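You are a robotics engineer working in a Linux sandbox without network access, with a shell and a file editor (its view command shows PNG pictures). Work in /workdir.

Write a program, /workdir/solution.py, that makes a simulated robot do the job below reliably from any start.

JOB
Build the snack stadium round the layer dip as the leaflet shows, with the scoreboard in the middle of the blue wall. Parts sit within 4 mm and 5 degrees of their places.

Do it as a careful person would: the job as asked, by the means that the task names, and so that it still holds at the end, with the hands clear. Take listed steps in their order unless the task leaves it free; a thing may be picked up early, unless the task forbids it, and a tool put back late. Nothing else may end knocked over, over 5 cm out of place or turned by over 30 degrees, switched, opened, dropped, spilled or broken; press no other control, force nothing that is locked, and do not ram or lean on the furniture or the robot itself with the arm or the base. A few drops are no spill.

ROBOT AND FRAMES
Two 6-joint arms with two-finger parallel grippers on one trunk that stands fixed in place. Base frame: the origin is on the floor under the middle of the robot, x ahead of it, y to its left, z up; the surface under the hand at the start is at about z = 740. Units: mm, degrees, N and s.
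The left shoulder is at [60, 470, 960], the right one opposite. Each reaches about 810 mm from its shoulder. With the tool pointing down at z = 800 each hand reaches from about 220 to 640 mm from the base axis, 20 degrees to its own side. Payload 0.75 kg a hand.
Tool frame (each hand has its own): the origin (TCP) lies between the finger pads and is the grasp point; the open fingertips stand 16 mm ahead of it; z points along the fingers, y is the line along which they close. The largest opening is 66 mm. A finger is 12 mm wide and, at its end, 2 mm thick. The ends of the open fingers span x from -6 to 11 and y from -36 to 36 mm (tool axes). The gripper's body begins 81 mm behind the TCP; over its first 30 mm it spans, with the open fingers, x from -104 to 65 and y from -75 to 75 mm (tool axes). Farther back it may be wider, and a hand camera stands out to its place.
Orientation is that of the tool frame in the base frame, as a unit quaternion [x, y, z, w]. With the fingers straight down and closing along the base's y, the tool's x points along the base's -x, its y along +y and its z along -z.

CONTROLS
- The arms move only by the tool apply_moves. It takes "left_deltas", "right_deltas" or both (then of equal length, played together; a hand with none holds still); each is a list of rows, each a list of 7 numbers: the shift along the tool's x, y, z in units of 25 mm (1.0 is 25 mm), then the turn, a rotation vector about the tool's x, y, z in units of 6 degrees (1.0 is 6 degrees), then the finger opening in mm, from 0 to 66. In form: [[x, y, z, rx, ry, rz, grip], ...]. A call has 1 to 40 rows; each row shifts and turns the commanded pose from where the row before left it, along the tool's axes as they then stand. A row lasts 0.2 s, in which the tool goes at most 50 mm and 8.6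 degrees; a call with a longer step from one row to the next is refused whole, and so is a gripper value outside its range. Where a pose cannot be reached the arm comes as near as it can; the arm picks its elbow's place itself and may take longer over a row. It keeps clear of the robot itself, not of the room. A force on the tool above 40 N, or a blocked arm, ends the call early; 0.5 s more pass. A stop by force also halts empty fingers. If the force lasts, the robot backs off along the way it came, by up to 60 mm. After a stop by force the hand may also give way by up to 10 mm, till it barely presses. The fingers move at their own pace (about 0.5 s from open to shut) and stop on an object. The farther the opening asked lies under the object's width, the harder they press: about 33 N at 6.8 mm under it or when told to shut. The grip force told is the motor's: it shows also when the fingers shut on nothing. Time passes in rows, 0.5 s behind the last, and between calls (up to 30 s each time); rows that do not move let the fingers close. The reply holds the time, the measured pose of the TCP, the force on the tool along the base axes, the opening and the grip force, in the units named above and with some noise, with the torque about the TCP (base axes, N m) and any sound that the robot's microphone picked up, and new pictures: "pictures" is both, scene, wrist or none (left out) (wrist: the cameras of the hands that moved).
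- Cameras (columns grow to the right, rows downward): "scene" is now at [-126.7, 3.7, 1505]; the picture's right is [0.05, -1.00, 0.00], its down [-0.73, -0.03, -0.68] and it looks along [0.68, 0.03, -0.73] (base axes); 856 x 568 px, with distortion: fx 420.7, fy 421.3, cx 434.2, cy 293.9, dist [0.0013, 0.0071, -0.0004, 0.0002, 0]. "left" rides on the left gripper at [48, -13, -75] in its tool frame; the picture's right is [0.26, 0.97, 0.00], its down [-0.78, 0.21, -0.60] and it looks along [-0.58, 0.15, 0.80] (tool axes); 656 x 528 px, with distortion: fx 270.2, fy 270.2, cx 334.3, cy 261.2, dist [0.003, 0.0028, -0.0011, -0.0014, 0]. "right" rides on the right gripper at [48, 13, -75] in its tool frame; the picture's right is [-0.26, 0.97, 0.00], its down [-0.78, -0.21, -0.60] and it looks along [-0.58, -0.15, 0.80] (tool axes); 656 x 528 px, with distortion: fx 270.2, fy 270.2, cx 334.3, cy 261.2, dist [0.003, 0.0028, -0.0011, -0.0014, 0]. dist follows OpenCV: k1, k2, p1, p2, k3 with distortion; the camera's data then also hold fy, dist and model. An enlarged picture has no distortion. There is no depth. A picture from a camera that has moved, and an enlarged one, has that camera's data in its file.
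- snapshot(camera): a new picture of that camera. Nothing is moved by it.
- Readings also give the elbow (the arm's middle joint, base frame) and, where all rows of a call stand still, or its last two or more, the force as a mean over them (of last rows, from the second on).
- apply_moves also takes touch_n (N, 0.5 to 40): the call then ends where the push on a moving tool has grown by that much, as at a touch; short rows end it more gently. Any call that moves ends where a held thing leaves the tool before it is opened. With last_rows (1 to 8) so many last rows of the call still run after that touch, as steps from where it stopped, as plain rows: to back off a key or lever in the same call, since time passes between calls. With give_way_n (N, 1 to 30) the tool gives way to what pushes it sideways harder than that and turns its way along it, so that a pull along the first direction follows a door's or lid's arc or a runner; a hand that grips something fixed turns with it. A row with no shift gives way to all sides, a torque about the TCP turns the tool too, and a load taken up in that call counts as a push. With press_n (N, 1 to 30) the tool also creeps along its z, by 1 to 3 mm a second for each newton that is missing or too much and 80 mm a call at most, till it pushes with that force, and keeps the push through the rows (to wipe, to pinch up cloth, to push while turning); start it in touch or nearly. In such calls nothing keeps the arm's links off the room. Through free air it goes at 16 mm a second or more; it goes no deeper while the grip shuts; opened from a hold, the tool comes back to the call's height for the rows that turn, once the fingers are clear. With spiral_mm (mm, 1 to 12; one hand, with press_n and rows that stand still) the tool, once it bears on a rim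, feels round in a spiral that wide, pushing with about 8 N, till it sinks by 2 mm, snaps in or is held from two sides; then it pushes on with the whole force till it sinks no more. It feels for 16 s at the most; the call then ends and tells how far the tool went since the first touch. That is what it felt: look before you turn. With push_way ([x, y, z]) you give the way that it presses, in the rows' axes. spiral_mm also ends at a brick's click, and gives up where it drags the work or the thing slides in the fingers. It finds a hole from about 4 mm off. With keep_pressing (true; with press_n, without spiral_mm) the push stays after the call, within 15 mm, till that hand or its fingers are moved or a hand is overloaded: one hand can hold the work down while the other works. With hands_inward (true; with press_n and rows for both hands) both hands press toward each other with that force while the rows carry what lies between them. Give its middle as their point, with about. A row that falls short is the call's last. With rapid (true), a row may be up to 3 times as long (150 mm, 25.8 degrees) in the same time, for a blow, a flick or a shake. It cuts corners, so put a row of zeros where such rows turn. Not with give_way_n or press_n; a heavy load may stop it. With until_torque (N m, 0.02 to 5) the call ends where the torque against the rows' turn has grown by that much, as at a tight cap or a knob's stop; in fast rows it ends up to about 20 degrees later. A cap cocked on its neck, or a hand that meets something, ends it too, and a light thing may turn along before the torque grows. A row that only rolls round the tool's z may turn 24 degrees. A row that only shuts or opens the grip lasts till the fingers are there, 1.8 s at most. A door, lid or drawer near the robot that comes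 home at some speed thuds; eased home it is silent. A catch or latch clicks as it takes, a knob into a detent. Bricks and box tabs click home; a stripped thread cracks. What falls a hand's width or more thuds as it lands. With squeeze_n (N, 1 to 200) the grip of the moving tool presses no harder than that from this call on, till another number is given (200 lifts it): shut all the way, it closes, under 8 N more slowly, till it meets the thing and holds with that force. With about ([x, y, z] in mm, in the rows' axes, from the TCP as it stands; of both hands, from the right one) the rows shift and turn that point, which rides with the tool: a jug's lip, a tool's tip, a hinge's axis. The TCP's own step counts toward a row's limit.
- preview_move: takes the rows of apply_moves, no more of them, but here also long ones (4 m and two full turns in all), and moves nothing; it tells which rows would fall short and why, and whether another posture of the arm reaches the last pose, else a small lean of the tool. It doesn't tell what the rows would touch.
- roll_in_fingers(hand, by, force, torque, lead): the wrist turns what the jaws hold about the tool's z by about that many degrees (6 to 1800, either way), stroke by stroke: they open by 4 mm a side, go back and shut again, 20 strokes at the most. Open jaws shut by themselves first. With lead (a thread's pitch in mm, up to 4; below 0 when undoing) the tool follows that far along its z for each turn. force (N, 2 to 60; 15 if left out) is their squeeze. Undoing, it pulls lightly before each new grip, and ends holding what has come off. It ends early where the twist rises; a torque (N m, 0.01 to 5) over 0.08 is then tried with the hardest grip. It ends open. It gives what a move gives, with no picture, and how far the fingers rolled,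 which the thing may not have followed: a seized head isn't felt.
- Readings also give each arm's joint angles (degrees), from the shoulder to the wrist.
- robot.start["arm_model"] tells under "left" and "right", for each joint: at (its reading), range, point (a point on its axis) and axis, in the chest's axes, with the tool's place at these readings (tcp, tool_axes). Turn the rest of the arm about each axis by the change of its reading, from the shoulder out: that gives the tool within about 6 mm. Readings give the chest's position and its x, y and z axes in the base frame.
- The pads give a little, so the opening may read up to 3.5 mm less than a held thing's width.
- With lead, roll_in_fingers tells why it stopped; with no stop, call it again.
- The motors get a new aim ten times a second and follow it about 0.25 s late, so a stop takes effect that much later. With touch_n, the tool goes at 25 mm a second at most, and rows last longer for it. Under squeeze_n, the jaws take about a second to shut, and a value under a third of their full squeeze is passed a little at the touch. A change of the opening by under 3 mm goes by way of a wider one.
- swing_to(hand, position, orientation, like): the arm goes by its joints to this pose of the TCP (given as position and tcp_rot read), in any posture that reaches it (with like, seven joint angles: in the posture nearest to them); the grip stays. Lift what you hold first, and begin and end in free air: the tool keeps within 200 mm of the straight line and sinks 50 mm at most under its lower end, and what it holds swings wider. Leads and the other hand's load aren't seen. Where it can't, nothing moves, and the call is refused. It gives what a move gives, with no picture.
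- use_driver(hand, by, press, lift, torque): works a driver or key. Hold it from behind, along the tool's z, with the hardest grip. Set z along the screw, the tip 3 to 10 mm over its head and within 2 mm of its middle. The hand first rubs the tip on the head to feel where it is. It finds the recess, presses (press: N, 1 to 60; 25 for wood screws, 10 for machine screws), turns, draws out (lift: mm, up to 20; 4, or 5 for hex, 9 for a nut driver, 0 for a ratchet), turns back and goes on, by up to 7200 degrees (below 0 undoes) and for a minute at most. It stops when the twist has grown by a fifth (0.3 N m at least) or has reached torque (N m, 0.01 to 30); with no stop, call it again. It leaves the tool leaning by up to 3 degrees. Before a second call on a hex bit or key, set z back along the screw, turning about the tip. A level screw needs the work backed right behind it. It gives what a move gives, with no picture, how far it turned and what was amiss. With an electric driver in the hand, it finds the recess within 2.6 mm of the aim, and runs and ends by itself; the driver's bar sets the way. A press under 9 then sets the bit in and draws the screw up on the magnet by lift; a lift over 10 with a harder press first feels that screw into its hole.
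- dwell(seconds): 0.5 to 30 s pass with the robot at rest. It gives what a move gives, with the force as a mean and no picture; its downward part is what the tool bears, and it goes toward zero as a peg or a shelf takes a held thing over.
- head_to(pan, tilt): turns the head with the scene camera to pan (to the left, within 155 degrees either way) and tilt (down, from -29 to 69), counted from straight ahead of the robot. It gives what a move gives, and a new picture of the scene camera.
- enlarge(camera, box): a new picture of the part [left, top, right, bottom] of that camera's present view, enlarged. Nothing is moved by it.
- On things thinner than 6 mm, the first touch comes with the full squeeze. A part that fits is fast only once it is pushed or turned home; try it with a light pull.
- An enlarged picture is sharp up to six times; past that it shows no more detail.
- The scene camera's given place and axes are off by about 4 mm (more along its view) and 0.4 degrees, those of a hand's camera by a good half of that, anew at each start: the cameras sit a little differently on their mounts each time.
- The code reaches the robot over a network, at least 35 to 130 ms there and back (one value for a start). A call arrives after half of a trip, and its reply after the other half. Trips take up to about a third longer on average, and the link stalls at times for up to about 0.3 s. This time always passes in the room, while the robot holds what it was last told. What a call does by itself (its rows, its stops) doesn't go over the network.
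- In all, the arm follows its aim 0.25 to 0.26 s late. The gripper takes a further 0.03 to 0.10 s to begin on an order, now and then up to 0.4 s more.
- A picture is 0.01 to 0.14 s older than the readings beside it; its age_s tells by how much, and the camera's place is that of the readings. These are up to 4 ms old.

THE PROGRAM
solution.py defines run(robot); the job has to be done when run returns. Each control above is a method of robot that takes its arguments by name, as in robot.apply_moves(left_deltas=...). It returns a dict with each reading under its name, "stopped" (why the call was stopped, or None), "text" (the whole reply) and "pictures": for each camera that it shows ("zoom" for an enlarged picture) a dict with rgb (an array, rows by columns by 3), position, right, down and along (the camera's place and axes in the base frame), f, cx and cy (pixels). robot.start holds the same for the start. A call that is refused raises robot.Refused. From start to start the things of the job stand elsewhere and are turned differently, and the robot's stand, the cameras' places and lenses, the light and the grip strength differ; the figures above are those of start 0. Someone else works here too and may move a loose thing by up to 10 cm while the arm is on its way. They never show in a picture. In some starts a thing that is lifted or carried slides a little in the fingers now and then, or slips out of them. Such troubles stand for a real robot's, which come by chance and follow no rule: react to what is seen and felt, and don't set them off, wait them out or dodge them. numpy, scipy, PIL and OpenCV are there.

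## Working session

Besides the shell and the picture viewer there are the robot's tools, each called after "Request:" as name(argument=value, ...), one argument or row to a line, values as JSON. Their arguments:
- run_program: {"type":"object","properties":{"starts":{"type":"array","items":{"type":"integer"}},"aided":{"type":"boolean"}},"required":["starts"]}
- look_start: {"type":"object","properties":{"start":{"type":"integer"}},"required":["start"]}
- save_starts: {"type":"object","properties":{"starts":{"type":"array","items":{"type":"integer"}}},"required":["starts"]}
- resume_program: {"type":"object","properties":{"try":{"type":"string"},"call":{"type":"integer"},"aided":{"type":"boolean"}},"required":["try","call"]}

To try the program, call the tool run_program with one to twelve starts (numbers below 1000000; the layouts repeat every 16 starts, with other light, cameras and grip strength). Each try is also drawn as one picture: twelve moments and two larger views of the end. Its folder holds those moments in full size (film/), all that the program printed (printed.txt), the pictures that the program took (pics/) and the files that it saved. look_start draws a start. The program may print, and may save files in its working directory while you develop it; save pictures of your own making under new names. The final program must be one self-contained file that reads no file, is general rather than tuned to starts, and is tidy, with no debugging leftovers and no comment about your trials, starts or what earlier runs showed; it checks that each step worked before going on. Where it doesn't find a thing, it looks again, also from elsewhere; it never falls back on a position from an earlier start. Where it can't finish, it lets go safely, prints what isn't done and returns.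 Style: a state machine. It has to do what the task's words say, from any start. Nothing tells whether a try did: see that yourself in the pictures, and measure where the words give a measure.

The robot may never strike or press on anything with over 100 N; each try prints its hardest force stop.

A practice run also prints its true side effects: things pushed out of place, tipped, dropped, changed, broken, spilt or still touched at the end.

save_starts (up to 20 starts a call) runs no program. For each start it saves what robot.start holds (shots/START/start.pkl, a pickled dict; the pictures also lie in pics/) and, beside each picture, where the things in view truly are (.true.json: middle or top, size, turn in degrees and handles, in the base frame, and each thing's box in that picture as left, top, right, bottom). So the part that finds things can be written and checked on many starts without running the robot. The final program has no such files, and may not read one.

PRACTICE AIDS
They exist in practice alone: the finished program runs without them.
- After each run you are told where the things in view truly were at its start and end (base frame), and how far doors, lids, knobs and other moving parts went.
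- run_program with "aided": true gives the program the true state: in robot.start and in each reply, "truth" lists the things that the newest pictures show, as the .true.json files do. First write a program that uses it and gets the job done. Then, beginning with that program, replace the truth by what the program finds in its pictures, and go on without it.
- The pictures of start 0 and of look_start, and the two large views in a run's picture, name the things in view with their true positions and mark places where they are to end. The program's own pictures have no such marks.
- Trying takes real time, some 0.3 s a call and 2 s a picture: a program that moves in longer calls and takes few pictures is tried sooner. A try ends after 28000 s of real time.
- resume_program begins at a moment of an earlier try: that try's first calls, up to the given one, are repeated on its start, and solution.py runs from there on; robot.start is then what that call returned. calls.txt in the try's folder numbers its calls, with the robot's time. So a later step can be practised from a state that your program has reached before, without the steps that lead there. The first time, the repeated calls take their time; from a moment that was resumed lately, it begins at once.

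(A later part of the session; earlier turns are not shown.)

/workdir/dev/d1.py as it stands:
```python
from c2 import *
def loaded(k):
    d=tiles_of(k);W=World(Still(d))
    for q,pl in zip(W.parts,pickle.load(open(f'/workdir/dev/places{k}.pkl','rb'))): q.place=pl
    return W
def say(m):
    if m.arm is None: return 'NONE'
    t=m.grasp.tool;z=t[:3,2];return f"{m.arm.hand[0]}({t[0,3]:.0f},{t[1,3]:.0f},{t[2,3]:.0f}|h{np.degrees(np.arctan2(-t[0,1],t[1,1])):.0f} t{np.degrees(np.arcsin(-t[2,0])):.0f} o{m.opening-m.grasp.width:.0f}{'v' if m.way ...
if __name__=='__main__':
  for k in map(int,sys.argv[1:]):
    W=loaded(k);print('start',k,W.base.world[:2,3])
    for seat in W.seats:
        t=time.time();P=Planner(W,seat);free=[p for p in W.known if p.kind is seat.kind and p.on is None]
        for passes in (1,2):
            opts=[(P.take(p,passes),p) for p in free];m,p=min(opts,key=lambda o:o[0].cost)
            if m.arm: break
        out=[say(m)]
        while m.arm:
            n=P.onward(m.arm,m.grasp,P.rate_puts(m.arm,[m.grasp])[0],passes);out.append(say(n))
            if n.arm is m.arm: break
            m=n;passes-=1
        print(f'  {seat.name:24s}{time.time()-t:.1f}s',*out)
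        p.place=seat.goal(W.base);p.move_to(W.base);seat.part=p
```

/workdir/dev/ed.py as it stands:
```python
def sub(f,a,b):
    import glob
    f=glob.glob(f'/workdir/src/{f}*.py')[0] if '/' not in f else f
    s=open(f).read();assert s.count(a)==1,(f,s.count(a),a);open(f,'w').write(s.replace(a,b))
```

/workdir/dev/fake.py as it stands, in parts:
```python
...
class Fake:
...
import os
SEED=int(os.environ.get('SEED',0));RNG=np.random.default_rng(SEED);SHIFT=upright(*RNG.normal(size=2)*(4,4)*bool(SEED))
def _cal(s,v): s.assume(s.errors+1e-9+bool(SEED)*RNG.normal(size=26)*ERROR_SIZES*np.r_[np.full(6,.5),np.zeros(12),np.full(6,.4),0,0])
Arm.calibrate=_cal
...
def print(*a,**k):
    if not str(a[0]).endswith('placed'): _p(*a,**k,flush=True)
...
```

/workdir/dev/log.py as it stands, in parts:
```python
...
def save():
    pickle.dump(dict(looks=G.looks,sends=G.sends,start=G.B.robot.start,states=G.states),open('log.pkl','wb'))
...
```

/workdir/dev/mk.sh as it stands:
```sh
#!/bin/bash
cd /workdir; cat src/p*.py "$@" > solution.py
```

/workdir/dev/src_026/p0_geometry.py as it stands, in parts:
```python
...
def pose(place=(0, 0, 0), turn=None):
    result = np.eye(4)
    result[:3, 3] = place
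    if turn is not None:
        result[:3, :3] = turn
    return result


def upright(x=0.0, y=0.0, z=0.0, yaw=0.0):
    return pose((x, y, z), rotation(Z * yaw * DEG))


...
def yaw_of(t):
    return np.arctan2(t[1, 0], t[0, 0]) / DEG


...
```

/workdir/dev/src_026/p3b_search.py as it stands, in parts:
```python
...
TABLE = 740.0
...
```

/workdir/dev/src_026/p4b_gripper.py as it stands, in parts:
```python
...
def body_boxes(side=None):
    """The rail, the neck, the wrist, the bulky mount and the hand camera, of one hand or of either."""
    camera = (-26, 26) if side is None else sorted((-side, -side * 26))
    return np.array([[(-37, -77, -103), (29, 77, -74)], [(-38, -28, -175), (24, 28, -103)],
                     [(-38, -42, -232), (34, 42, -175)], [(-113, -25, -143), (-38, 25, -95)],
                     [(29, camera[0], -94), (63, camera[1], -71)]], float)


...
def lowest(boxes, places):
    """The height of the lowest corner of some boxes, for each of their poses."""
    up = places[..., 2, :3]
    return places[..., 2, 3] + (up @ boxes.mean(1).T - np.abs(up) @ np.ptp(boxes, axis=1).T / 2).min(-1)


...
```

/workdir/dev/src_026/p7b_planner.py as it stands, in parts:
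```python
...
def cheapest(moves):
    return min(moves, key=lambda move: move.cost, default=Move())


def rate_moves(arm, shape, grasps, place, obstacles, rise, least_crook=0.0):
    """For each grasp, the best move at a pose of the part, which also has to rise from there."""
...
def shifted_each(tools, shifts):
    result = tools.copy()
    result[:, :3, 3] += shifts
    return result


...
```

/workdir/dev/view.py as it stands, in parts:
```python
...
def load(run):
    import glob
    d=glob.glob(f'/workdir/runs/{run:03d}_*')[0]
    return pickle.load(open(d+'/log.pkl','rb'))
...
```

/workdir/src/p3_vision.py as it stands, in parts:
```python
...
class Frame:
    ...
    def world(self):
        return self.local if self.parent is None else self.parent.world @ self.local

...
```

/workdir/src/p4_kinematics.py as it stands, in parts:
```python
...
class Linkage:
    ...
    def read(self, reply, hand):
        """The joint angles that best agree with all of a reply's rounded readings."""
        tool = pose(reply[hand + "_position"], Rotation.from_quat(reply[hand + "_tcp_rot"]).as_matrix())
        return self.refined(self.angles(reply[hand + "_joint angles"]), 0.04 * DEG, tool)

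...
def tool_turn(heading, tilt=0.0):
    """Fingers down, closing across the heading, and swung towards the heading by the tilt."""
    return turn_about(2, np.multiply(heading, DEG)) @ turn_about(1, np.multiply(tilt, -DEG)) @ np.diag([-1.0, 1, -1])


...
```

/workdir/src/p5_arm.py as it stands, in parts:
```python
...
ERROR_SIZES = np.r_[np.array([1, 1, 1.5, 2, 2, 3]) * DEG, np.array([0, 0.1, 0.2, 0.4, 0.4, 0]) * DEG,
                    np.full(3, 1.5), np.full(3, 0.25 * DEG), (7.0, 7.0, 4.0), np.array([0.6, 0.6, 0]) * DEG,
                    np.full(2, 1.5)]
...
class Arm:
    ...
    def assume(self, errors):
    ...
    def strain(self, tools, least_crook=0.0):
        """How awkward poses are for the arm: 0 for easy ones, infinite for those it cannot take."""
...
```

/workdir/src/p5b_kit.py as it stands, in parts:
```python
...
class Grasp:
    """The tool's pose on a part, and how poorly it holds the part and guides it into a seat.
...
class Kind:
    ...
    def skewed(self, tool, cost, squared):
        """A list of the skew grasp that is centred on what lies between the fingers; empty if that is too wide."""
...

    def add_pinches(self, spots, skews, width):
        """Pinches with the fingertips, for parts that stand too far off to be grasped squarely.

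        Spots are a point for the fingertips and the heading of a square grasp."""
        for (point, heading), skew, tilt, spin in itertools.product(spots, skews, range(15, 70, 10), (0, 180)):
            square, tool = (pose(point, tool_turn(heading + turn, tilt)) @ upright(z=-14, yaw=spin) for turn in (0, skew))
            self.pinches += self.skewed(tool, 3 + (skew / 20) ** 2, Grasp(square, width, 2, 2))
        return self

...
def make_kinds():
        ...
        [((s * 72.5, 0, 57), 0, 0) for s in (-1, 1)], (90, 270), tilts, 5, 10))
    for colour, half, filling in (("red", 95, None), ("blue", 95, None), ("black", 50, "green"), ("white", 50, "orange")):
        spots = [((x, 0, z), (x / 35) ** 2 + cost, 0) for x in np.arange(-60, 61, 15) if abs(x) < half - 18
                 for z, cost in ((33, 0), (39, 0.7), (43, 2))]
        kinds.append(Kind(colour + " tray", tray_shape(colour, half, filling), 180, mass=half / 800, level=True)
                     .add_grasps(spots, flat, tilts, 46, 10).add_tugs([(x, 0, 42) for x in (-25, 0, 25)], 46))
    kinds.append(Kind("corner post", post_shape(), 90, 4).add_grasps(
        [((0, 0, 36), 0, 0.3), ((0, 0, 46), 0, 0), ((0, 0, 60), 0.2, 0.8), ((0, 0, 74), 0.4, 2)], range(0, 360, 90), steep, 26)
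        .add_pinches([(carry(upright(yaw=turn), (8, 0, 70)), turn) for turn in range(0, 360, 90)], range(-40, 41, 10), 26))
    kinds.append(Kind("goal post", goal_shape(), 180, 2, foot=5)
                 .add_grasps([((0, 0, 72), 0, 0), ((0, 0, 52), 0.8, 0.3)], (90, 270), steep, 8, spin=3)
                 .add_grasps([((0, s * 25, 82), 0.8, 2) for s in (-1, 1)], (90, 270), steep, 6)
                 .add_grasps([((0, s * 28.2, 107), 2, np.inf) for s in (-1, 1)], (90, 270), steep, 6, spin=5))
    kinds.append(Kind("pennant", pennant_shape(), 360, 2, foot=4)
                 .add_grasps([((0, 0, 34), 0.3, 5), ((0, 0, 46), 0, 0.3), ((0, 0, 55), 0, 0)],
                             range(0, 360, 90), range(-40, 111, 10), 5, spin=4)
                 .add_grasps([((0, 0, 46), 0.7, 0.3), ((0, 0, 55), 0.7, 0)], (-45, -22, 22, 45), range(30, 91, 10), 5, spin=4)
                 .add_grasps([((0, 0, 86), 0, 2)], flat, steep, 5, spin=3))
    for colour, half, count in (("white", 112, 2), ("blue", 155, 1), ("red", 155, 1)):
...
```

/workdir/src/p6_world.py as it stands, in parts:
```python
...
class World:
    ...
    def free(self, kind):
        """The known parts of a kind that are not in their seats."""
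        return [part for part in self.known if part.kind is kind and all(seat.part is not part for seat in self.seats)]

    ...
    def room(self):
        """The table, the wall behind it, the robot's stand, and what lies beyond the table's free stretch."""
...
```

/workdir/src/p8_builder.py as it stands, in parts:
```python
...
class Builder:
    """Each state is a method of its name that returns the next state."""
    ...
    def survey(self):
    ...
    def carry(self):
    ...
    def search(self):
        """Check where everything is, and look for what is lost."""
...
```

```bash
cd /workdir/dev; export OMP_NUM_THREADS=1; cat > t2.py <<'EOF'
import pickle,glob,re,numpy as np,collections
S=pickle.load(open('/workdir/shots/0/start.pkl','rb'));print(np.array(S['arm_model']['right']['range']).tolist())
D=collections.defaultdict(dict)
for f in sorted(glob.glob('/workdir/runs/0*_start*/log.pkl')):
    k=int(re.search(r'start(\d+)',f).group(1))
    try: L=pickle.load(open(f,'rb'))
    except Exception as e: continue
    st=L.get('states',{})
    if not st: continue
    s=st[min(st)]
    b=s['parts'][0][0]
    if b is None or len(s['arms'][0]['errors'])!=26: continue
    D[k%16][k]=(b[0,3],b[1,3],np.degrees(np.arctan2(b[1,0],b[0,0])),[a['errors'] for a in s['arms']])
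E=[]
for l in sorted(D): print(l,[(k,*np.round(v[:3],1).tolist()) for k,v in D[l].items()]);E+=[e for v in D[l].values() for e in v[3]]
E=np.array(E);np.set_printoptions(precision=2,suppress=True,linewidth=200)
sc=np.r_[np.full(12,57.3),1,1,1,57.3,57.3,57.3,1,1,1,57.3,57.3,57.3,1,1]
print(len(E),E.mean(0)*sc,E.std(0)*sc,sep='\n');np.save('errs.npy',E)
EOF
python3 t2.py
```

```text
[[-175.0, 175.0], [-104.0, 70.0], [0.0, 0.0], [2.0, 178.0], [-175.0, 175.0], [-105.0, 126.0], [-175.0, 175.0]]Traceback (most recent call last):
  File "/workdir/dev/t2.py", line 8, in <module>
    st=L.get('states',{})
       ^^^^^
AttributeError: 'tuple' object has no attribute 'get'
```

```bash
cd /workdir/dev; export OMP_NUM_THREADS=1; sed -i "s/st=L.get('states',{})/st=L.get('states',{}) if isinstance(L,dict) else {}/" t2.py; python3 t2.py
```

```text
[[-175.0, 175.0], [-104.0, 70.0], [0.0, 0.0], [2.0, 178.0], [-175.0, 175.0], [-105.0, 126.0], [-175.0, 175.0]]
0 [(16, 481.3, -59.8, -90.1), (32, 479.5, -58.3, -90.1), (48, 484.5, -54.7, -90.0)]
1 [(17, 483.2, 48.3, -89.8), (33, 485.6, 47.4, -90.2)]
2 [(2, 486.7, -62.8, -87.6), (18, 482.8, -64.2, -87.9), (34, 483.0, -74.2, -88.5)]
3 [(19, 480.5, -9.1, -89.8), (35, 472.7, -19.4, -90.7)]
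4 [(20, 479.9, -160.7, -89.3), (36, 478.7, -160.1, -89.2), (52, 473.5, -160.7, -89.8)]
5 [(5, 480.9, -61.0, -90.1), (21, 481.7, -50.8, -90.0), (37, 481.5, -53.1, -89.9)]
6 [(6, 445.4, 35.0, -88.2), (22, 448.6, 38.0, -88.0), (38, 447.0, 31.3, -88.2)]
7 [(7, 429.0, -7.9, -90.0), (23, 433.3, -2.0, -89.5), (39, 427.3, -7.1, -90.0)]
8 [(24, 478.5, -56.9, -89.8)]
9 [(9, 497.5, -69.4, -92.1), (25, 499.9, -57.5, -91.7)]
10 [(26, 489.4, -70.7, -90.0), (42, 491.7, -72.9, -90.0)]
11 [(27, 477.9, -55.2, -90.1), (43, 477.4, -62.0, -90.6)]
12 [(28, 492.7, -61.2, -89.5), (44, 498.6, -53.9, -89.0)]
13 [(29, 503.7, -68.7, -90.0), (45, 503.8, -62.3, -89.5)]
14 [(14, 425.5, -8.9, -91.2), (30, 429.1, -12.5, -90.7)]
15 [(31, 527.6, -1.7, -89.8), (47, 529.5, -2.9, -89.9), (63, 531.1, -5.0, -89.8), (79, 535.9, -3.9, -90.0), (95, 524.9, -3.4, -89.7)]
80
[ 0.25 -0.03  0.04 -0.67  0.15  0.03  0.    0.01 -0.02  0.05 -0.03  0.    0.17  0.06  0.29  0.02  0.02 -0.    0.38  0.66  0.16 -0.08  0.    0.    0.12  0.25]
[0.72 0.32 0.31 2.16 1.36 2.41 0.   0.01 0.05 0.15 0.12 0.   1.73 1.35 1.56 0.14 0.13 0.04 5.17 3.58 0.74 0.19 0.28 0.   0.62 0.62]
```

```bash
cd /workdir/dev; export OMP_NUM_THREADS=1; cat > t3.py <<'EOF'
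from fk import *
E=np.load('errs.npy');rng=np.random.default_rng(0)
for k in map(int,sys.argv[2:]):
    R=Fake(k);R.k=k;R.B=B=Builder(R);W=B.world;B.survey();F=B.foreman
    P0=[p.place.copy() for p in W.parts];res={}
    far=[p for p in W.parts if p.kind.loose and p.world[0,3]>600 and (p.kind.pinches or p.kind.tugs)]
    for n in range(int(sys.argv[1])):
        Sh=upright(*rng.normal(size=2)*(5,6),0,rng.normal()*.35)
        for p,pl in zip(W.parts,P0): p.place=Sh@pl
        for a in W.arms: a.assume(E[rng.integers(len(E))])
        for p in far:
            g=p.kind.grasps+p.kind.pinches
            c=min(cheapest(rate_moves(a,p.shape,g,p.world,W.room(),35)).cost for a in W.arms)
            if c==np.inf and p.kind.tugs: c=100+min(cheapest(rate_moves(a,p.shape,p.kind.tugs,p.world,W.room(),0)).cost for a in W.arms)
            res.setdefault(p,[]).append(c)
    for p,c in res.items():
        c=np.array(c)
        if c.max()>9: print(k,p.name,P0[W.parts.index(p)][:2,3].round(),'inf',np.isinf(c).sum(),'median',np.median(c).round(1),'max finite',c[np.isfinite(c)].max(initial=0).round(1))
EOF
time python3 t3.py 30 $(seq 0 15)
```

```text
10 corner post [680. -35.] inf 13 median 5.0 max finite 5.3
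11 corner post [688.  57.] inf 7 median 3.9 max finite 6.0
15 white tray [ 664. -259.] inf 1 median 100.5 max finite 106.7
real	8m55.494s
user	8m16.968s
sys	0m0.962s
```

```bash
cd /workdir/dev; export OMP_NUM_THREADS=1; grep -n "def post_shape" -A16 ../src/p2_parts.py; cat > t4.py <<'EOF'
from fk import *
E=np.load('errs.npy')
def pin(kind,spots,skews,tilts,width=26):
    out=[]
    for (point, heading), skew, tilt, spin in itertools.product(spots, skews, tilts, (0, 180)):
        square, tool = (pose(point, tool_turn(heading + turn, tilt)) @ upright(z=-14, yaw=spin) for turn in (0, skew))
        out += kind.skewed(tool, 3 + (skew / 20) ** 2, Grasp(square, width, 2, 2))
    return out
for k in (10,11):
    R=Fake(k);R.k=k;R.B=B=Builder(R);W=B.world;B.survey()
    p=max(W.free(W.kinds['corner post']),key=lambda p:p.world[0,3]);P0=p.place.copy();print(k,P0[:2,3],yaw_of(P0))
    for (x,z),sk,tilts in [((8,70),10,range(15,70,10)),((8,70),5,range(55,75,5)),((8,75),10,range(15,70,10)),((8,75),5,range(55,75,5)),((6,75),5,range(55,75,5)),((6,77),5,range(55,75,5)),((0,72),5,range(55,75,5))]:
        g=pin(p.kind,[(carry(upright(yaw=t),(x,0,z)),t) for t in range(0,360,90)],range(-40,41,sk),tilts);T=np.array([a.tool for a in g])
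        rng=np.random.default_rng(0);cs=[]
        for n in range(100):
            pl=upright(*rng.normal(size=2)*(5,6),0,rng.normal()*.35)@P0;c=np.inf
            for a in W.arms:
                a.assume(E[rng.integers(len(E))]);t=pl@T
                e=np.maximum(a.strain(t),a.strain(shifted_each(t,Z*35)));e[lowest(body_boxes(a.side),t)<TABLE+25]=np.inf
                e=np.maximum(e,np.minimum(a.strain(shifted_each(t,Z*45)),a.strain(shifted_each(t,-t[:,:3,2]*45))))
                c=min(c,e.min())
            cs.append(c)
        cs=np.array(cs);print((x,z),sk,tilts,len(g),'inf',np.isinf(cs).sum(),np.median(cs).round(1))
EOF
time python3 t4.py
```

```text
79:def post_shape():
80-    corners = list(itertools.product((-8.45, 8.45), repeat=2))
81-    shape = Shape("walnut", [box(13, 13, (0, 12)), box(7, 7, (12, 79))] + [box(4.55, 4.55, (12, 81), at) for at in corners],
82-                  step=1.5, keep=lambda points, axis: (axis == 2) | (points[:, 2] < 80))
83-    for x, y in corners:
84-        for axis, s in itertools.product((X, Y), (-1, 1)):
85-            middle, run = (x, y, 84) + s * 3.3 * axis, 3.3 * (X + Y - axis)
86-            shape.add_edge(middle - run, middle + run, Z, s * axis, kind=HORIZON)
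87-    shape.add_ring(79, 2.9, inward=True)
88-    shape.solid = np.array([box(13, 13, (0, 84))])
89-    return shape
90-
91-
92-def wall_shape(colour, half):
93-    return Shape(colour, [box(half, 3, (0, 64.5))])
94-
95-
10 [679.8  -34.83] 59.94072119932517
(8, 70) 10 range(15, 70, 10) 432 inf 40 4.6
(8, 70) 5 range(55, 75, 5) 544 inf 17 4.6
(8, 75) 10 range(15, 70, 10) 432 inf 28 4.0
(8, 75) 5 range(55, 75, 5) 544 inf 11 4.0
(6, 75) 5 range(55, 75, 5) 544 inf 8 3.7
(6, 77) 5 range(55, 75, 5) 544 inf 8 3.5
(0, 72) 5 range(55, 75, 5) 544 inf 3 3.0
11 [687.99  57.22] 12.157480768617875
(8, 70) 10 range(15, 70, 10) 432 inf 15 3.9
(8, 70) 5 range(55, 75, 5) 544 inf 7 3.8
(8, 75) 10 range(15, 70, 10) 432 inf 12 3.5
(8, 75) 5 range(55, 75, 5) 544 inf 4 3.3
(6, 75) 5 range(55, 75, 5) 544 inf 2 3.0
(6, 77) 5 range(55, 75, 5) 544 inf 1 2.8
(0, 72) 5 range(55, 75, 5) 544 inf 1 2.3
real	0m38.737s
user	0m37.242s
sys	0m0.262s
```

```bash
cd /workdir/dev; export OMP_NUM_THREADS=1; python3 - <<'EOF'
s=open('t4.py').read()
import re
s=re.sub(r"for \(x,z\),sk,tilts in .*\n.*\n","""for (x,z),sk,tilts in [((2,74),25,(55,60,65)),((0,74),25,(55,60,65)),((0,74),25,(50,55,60,65,70)),((-2,75),20,(55,60,65)),((4,76),30,(55,60,65))]:
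        g=p.kind.pinches+pin(p.kind,[(carry(upright(yaw=t),(x,0,z)),t) for t in range(0,360,90)],range(-sk,sk+1,5),tilts);T=np.array([a.tool for a in g])
""",s)
open('t4.py','w').write(s)
EOF
time python3 t4.py; grep -h "ERRAND corner post\[6[6-9]" ../runs/*/log.txt | sort | uniq | cut -c1-100 | tail -20
```

```text
10 [679.8  -34.83] 59.94072119932517
(2, 74) 25 (55, 60, 65) 696 inf 3 3.2
(0, 74) 25 (55, 60, 65) 696 inf 3 2.8
(0, 74) 25 (50, 55, 60, 65, 70) 872 inf 3 2.8
(-2, 75) 20 (55, 60, 65) 648 inf 2 2.4
(4, 76) 30 (55, 60, 65) 744 inf 4 3.4
11 [687.99  57.22] 12.157480768617875
(2, 74) 25 (55, 60, 65) 696 inf 15 2.6
(0, 74) 25 (55, 60, 65) 696 inf 14 2.2
(0, 74) 25 (50, 55, 60, 65, 70) 872 inf 14 2.2
(-2, 75) 20 (55, 60, 65) 648 inf 15 3.6
(4, 76) 30 (55, 60, 65) 744 inf 6 2.6
ERRAND corner post[660. 150.]->aside cpu2 l(0,0,74|h-0 t40 o16z)0.8
ERRAND corner post[666. 146.]->aside cpu4 l(-0,0,81|h-70 t35 o16z)4.1 pinch
ERRAND corner post[666. 146.]->near right corner post cpu3 l(0,0,74|h-90 t30 o16z)7.8
ERRAND corner post[666. 146.]->near right corner post cpu5 l(0,0,74|h-90 t30 o16z)4.8
ERRAND corner post[667. 146.]->aside cpu4 l(0,0,74|h90 t-30 o16z)3.5
ERRAND corner post[669. 144.]->aside cpu2 l(0,0,60|h-90 t30 o16z)2.1
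ERRAND corner post[675. 135.]->aside cpu4 l(-4,1,78|h-10 t55 o16v)3.3 pinch
ERRAND corner post[675. 135.]->aside cpu5 l(-4,1,78|h-10 t55 o16v)3.3 pinch
ERRAND corner post[677. 131.]->aside cpu28 l(0,0,74|h-0 t60 o16z)3.2
ERRAND corner post[682.  57.]->aside cpu8 l(2,4,78|h-120 t55 o16v)7.5 pinch
ERRAND corner post[682. -44.]->aside cpu3 r(-5,1,76|h-10 t65 o16v)7.9 pinch
ERRAND corner post[683.  49.]->aside cpu2 l(-4,2,78|h-30 t55 o16v)7.9 pinch
ERRAND corner post[684. -46.]->aside cpu3 r(-5,1,76|h-10 t65 o10z)8.3 pinch
ERRAND corner post[689. 212.]->aside cpu3 l(0,0,74|h90 t-40 o16z)0.9
ERRAND corner post[694. 226.]->near right corner post cpu3 l(0,0,74|h-90 t40 o16z)8.2
ERRAND corner post[698. 202.]->aside cpu2 l(0,0,74|h-0 t50 o16z)1.0
real	0m25.630s
user	0m25.428s
sys	0m0.262s
```

```bash
cd /workdir/dev; export OMP_NUM_THREADS=1; python3 - <<'EOF'
s=open('t4.py').read()
import re
s=re.sub(r"for \(x,z\),sk,tilts in .*\n","""for (x,z),sk,tilts in [((5,76),40,(55,60,65)),((4,76),40,(55,60,65)),((4,76),40,(57,62)),((4,76),40,(60,)),((3,76),35,(55,60,65))]:
""",s)
open('t4.py','w').write(s)
EOF
time python3 t4.py
```

```text
10 [679.8  -34.83] 59.94072119932517
(5, 76) 40 (55, 60, 65) 840 inf 6 3.4
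(4, 76) 40 (55, 60, 65) 840 inf 4 3.2
(4, 76) 40 (57, 62) 704 inf 6 3.3
(4, 76) 40 (60,) 568 inf 4 3.3
(3, 76) 35 (55, 60, 65) 792 inf 4 3.2
11 [687.99  57.22] 12.157480768617875
(5, 76) 40 (55, 60, 65) 840 inf 1 2.7
(4, 76) 40 (55, 60, 65) 840 inf 1 2.6
(4, 76) 40 (57, 62) 704 inf 2 2.6
(4, 76) 40 (60,) 568 inf 1 2.7
(3, 76) 35 (55, 60, 65) 792 inf 1 2.4
real	0m26.703s
user	0m26.511s
sys	0m0.230s
```

```bash
cd /workdir/dev; export OMP_NUM_THREADS=1; cat > e.py <<'EOF'
from ed import sub
sub('p5b','''    def add_pinches(self, spots, skews, width):''','''    def add_pinches(self, spots, skews, width, tilts=range(15, 70, 10), cost=3.0):''')
sub('p5b','itertools.product(spots, skews, range(15, 70, 10), (0, 180))','itertools.product(spots, skews, tilts, (0, 180))')
sub('p5b','self.skewed(tool, 3 + (skew / 20) ** 2,','self.skewed(tool, cost + (skew / 20) ** 2,')
sub('p5b','''range(-40, 41, 10), 26))
''','''range(-40, 41, 10), 26)
        .add_pinches([(carry(upright(yaw=turn), (4, 0, 76)), turn) for turn in range(0, 360, 90)], range(-40, 41, 5), 26, [60], 9))
''')
sub('/workdir/dev/fake.py','''SHIFT=upright(*RNG.normal(size=2)*(4,4)*bool(SEED))''','''SHIFT=upright(*RNG.normal(size=2)*(4,5)*bool(SEED),0,RNG.normal()*.25*bool(SEED));ERRS=np.load('/workdir/dev/errs.npy')''')
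sub('/workdir/dev/fake.py','''s.assume(s.errors+1e-9+bool(SEED)*RNG.normal(size=26)*ERROR_SIZES*np.r_[np.full(6,.5),np.zeros(12),np.full(6,.4),0,0])''','''s.assume(1e-9+bool(SEED)*ERRS[RNG.integers(len(ERRS))])''')
EOF
python3 e.py && ./mk.sh && mkdir -p fr && cat > fr.sh <<'EOF'
#!/bin/bash
export OMP_NUM_THREADS=1
for ks in "$@"; do k=${ks%:*}; s=${ks#*:}; SEED=$s timeout 400 python3 fk.py $k > fr/${k}_$s.txt 2>&1; cp fk$k.pkl fr/${k}_$s.pkl; echo "seed $s $(grep -hoE '^==.*|[A-Z_]{4,}: .*|^[A-Za-z]*Error.*' fr/${k}_$s.txt | cut -c1-110 | tr '\n' ';')"; done
EOF
chmod +x fr.sh; nohup ./fr.sh 10:101 11:102 15:103 13:104 12:105 9:106 2:107 4:108 0:109 1:110 3:111 5:112 6:113 7:114 8:115 14:116 > fr/out1.txt 2>&1 &
sleep 570; cat fr/out1.txt
```

```text
seed 101 == 10 seats 18 sim 1096 calls 488 pics 476 cpu 178;
seed 102 == 11 seats 18 sim 1060 calls 458 pics 450 cpu 152;
seed 103 == 15 seats 18 sim 1203 calls 557 pics 522 cpu 138;
```

```bash
sleep 575; cat /workdir/dev/fr/out1.txt
```

```text
seed 101 == 10 seats 18 sim 1096 calls 488 pics 476 cpu 178;
seed 102 == 11 seats 18 sim 1060 calls 458 pics 450 cpu 152;
seed 103 == 15 seats 18 sim 1203 calls 557 pics 522 cpu 138;
seed 104 == 13 seats 18 sim 1119 calls 501 pics 481 cpu 117;
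seed 105 == 12 seats 18 sim 1227 calls 537 pics 509 cpu 131;
seed 106 == 9 seats 18 sim 991 calls 433 pics 432 cpu 126;
seed 107 == 2 seats 18 sim 1140 calls 520 pics 499 cpu 119;
```

```bash
sleep 575; tail -n +7 /workdir/dev/fr/out1.txt
```

```text
seed 107 == 2 seats 18 sim 1140 calls 520 pics 499 cpu 119;
seed 108 == 4 seats 18 sim 1029 calls 465 pics 451 cpu 154;
seed 109 == 0 seats 18 sim 1125 calls 496 pics 476 cpu 152;
seed 110 == 1 seats 18 sim 971 calls 430 pics 420 cpu 102;
seed 111 == 3 seats 18 sim 1022 calls 438 pics 432 cpu 128;
seed 112 == 5 seats 18 sim 1008 calls 445 pics 440 cpu 132;
```

```bash
cd /workdir/dev; pkill -f fr.sh; pkill -f fk.py; sleep 1; ./mk.sh; cd ..; python3 -c "import solution; print('ok')"; grep -c "development only" solution.py; rm -rf dev/src_027; cp -r src dev/src_027; cp solution.py dev/solution_027.py; pgrep -fa "python3 fk"
```

```text
ok
0
```

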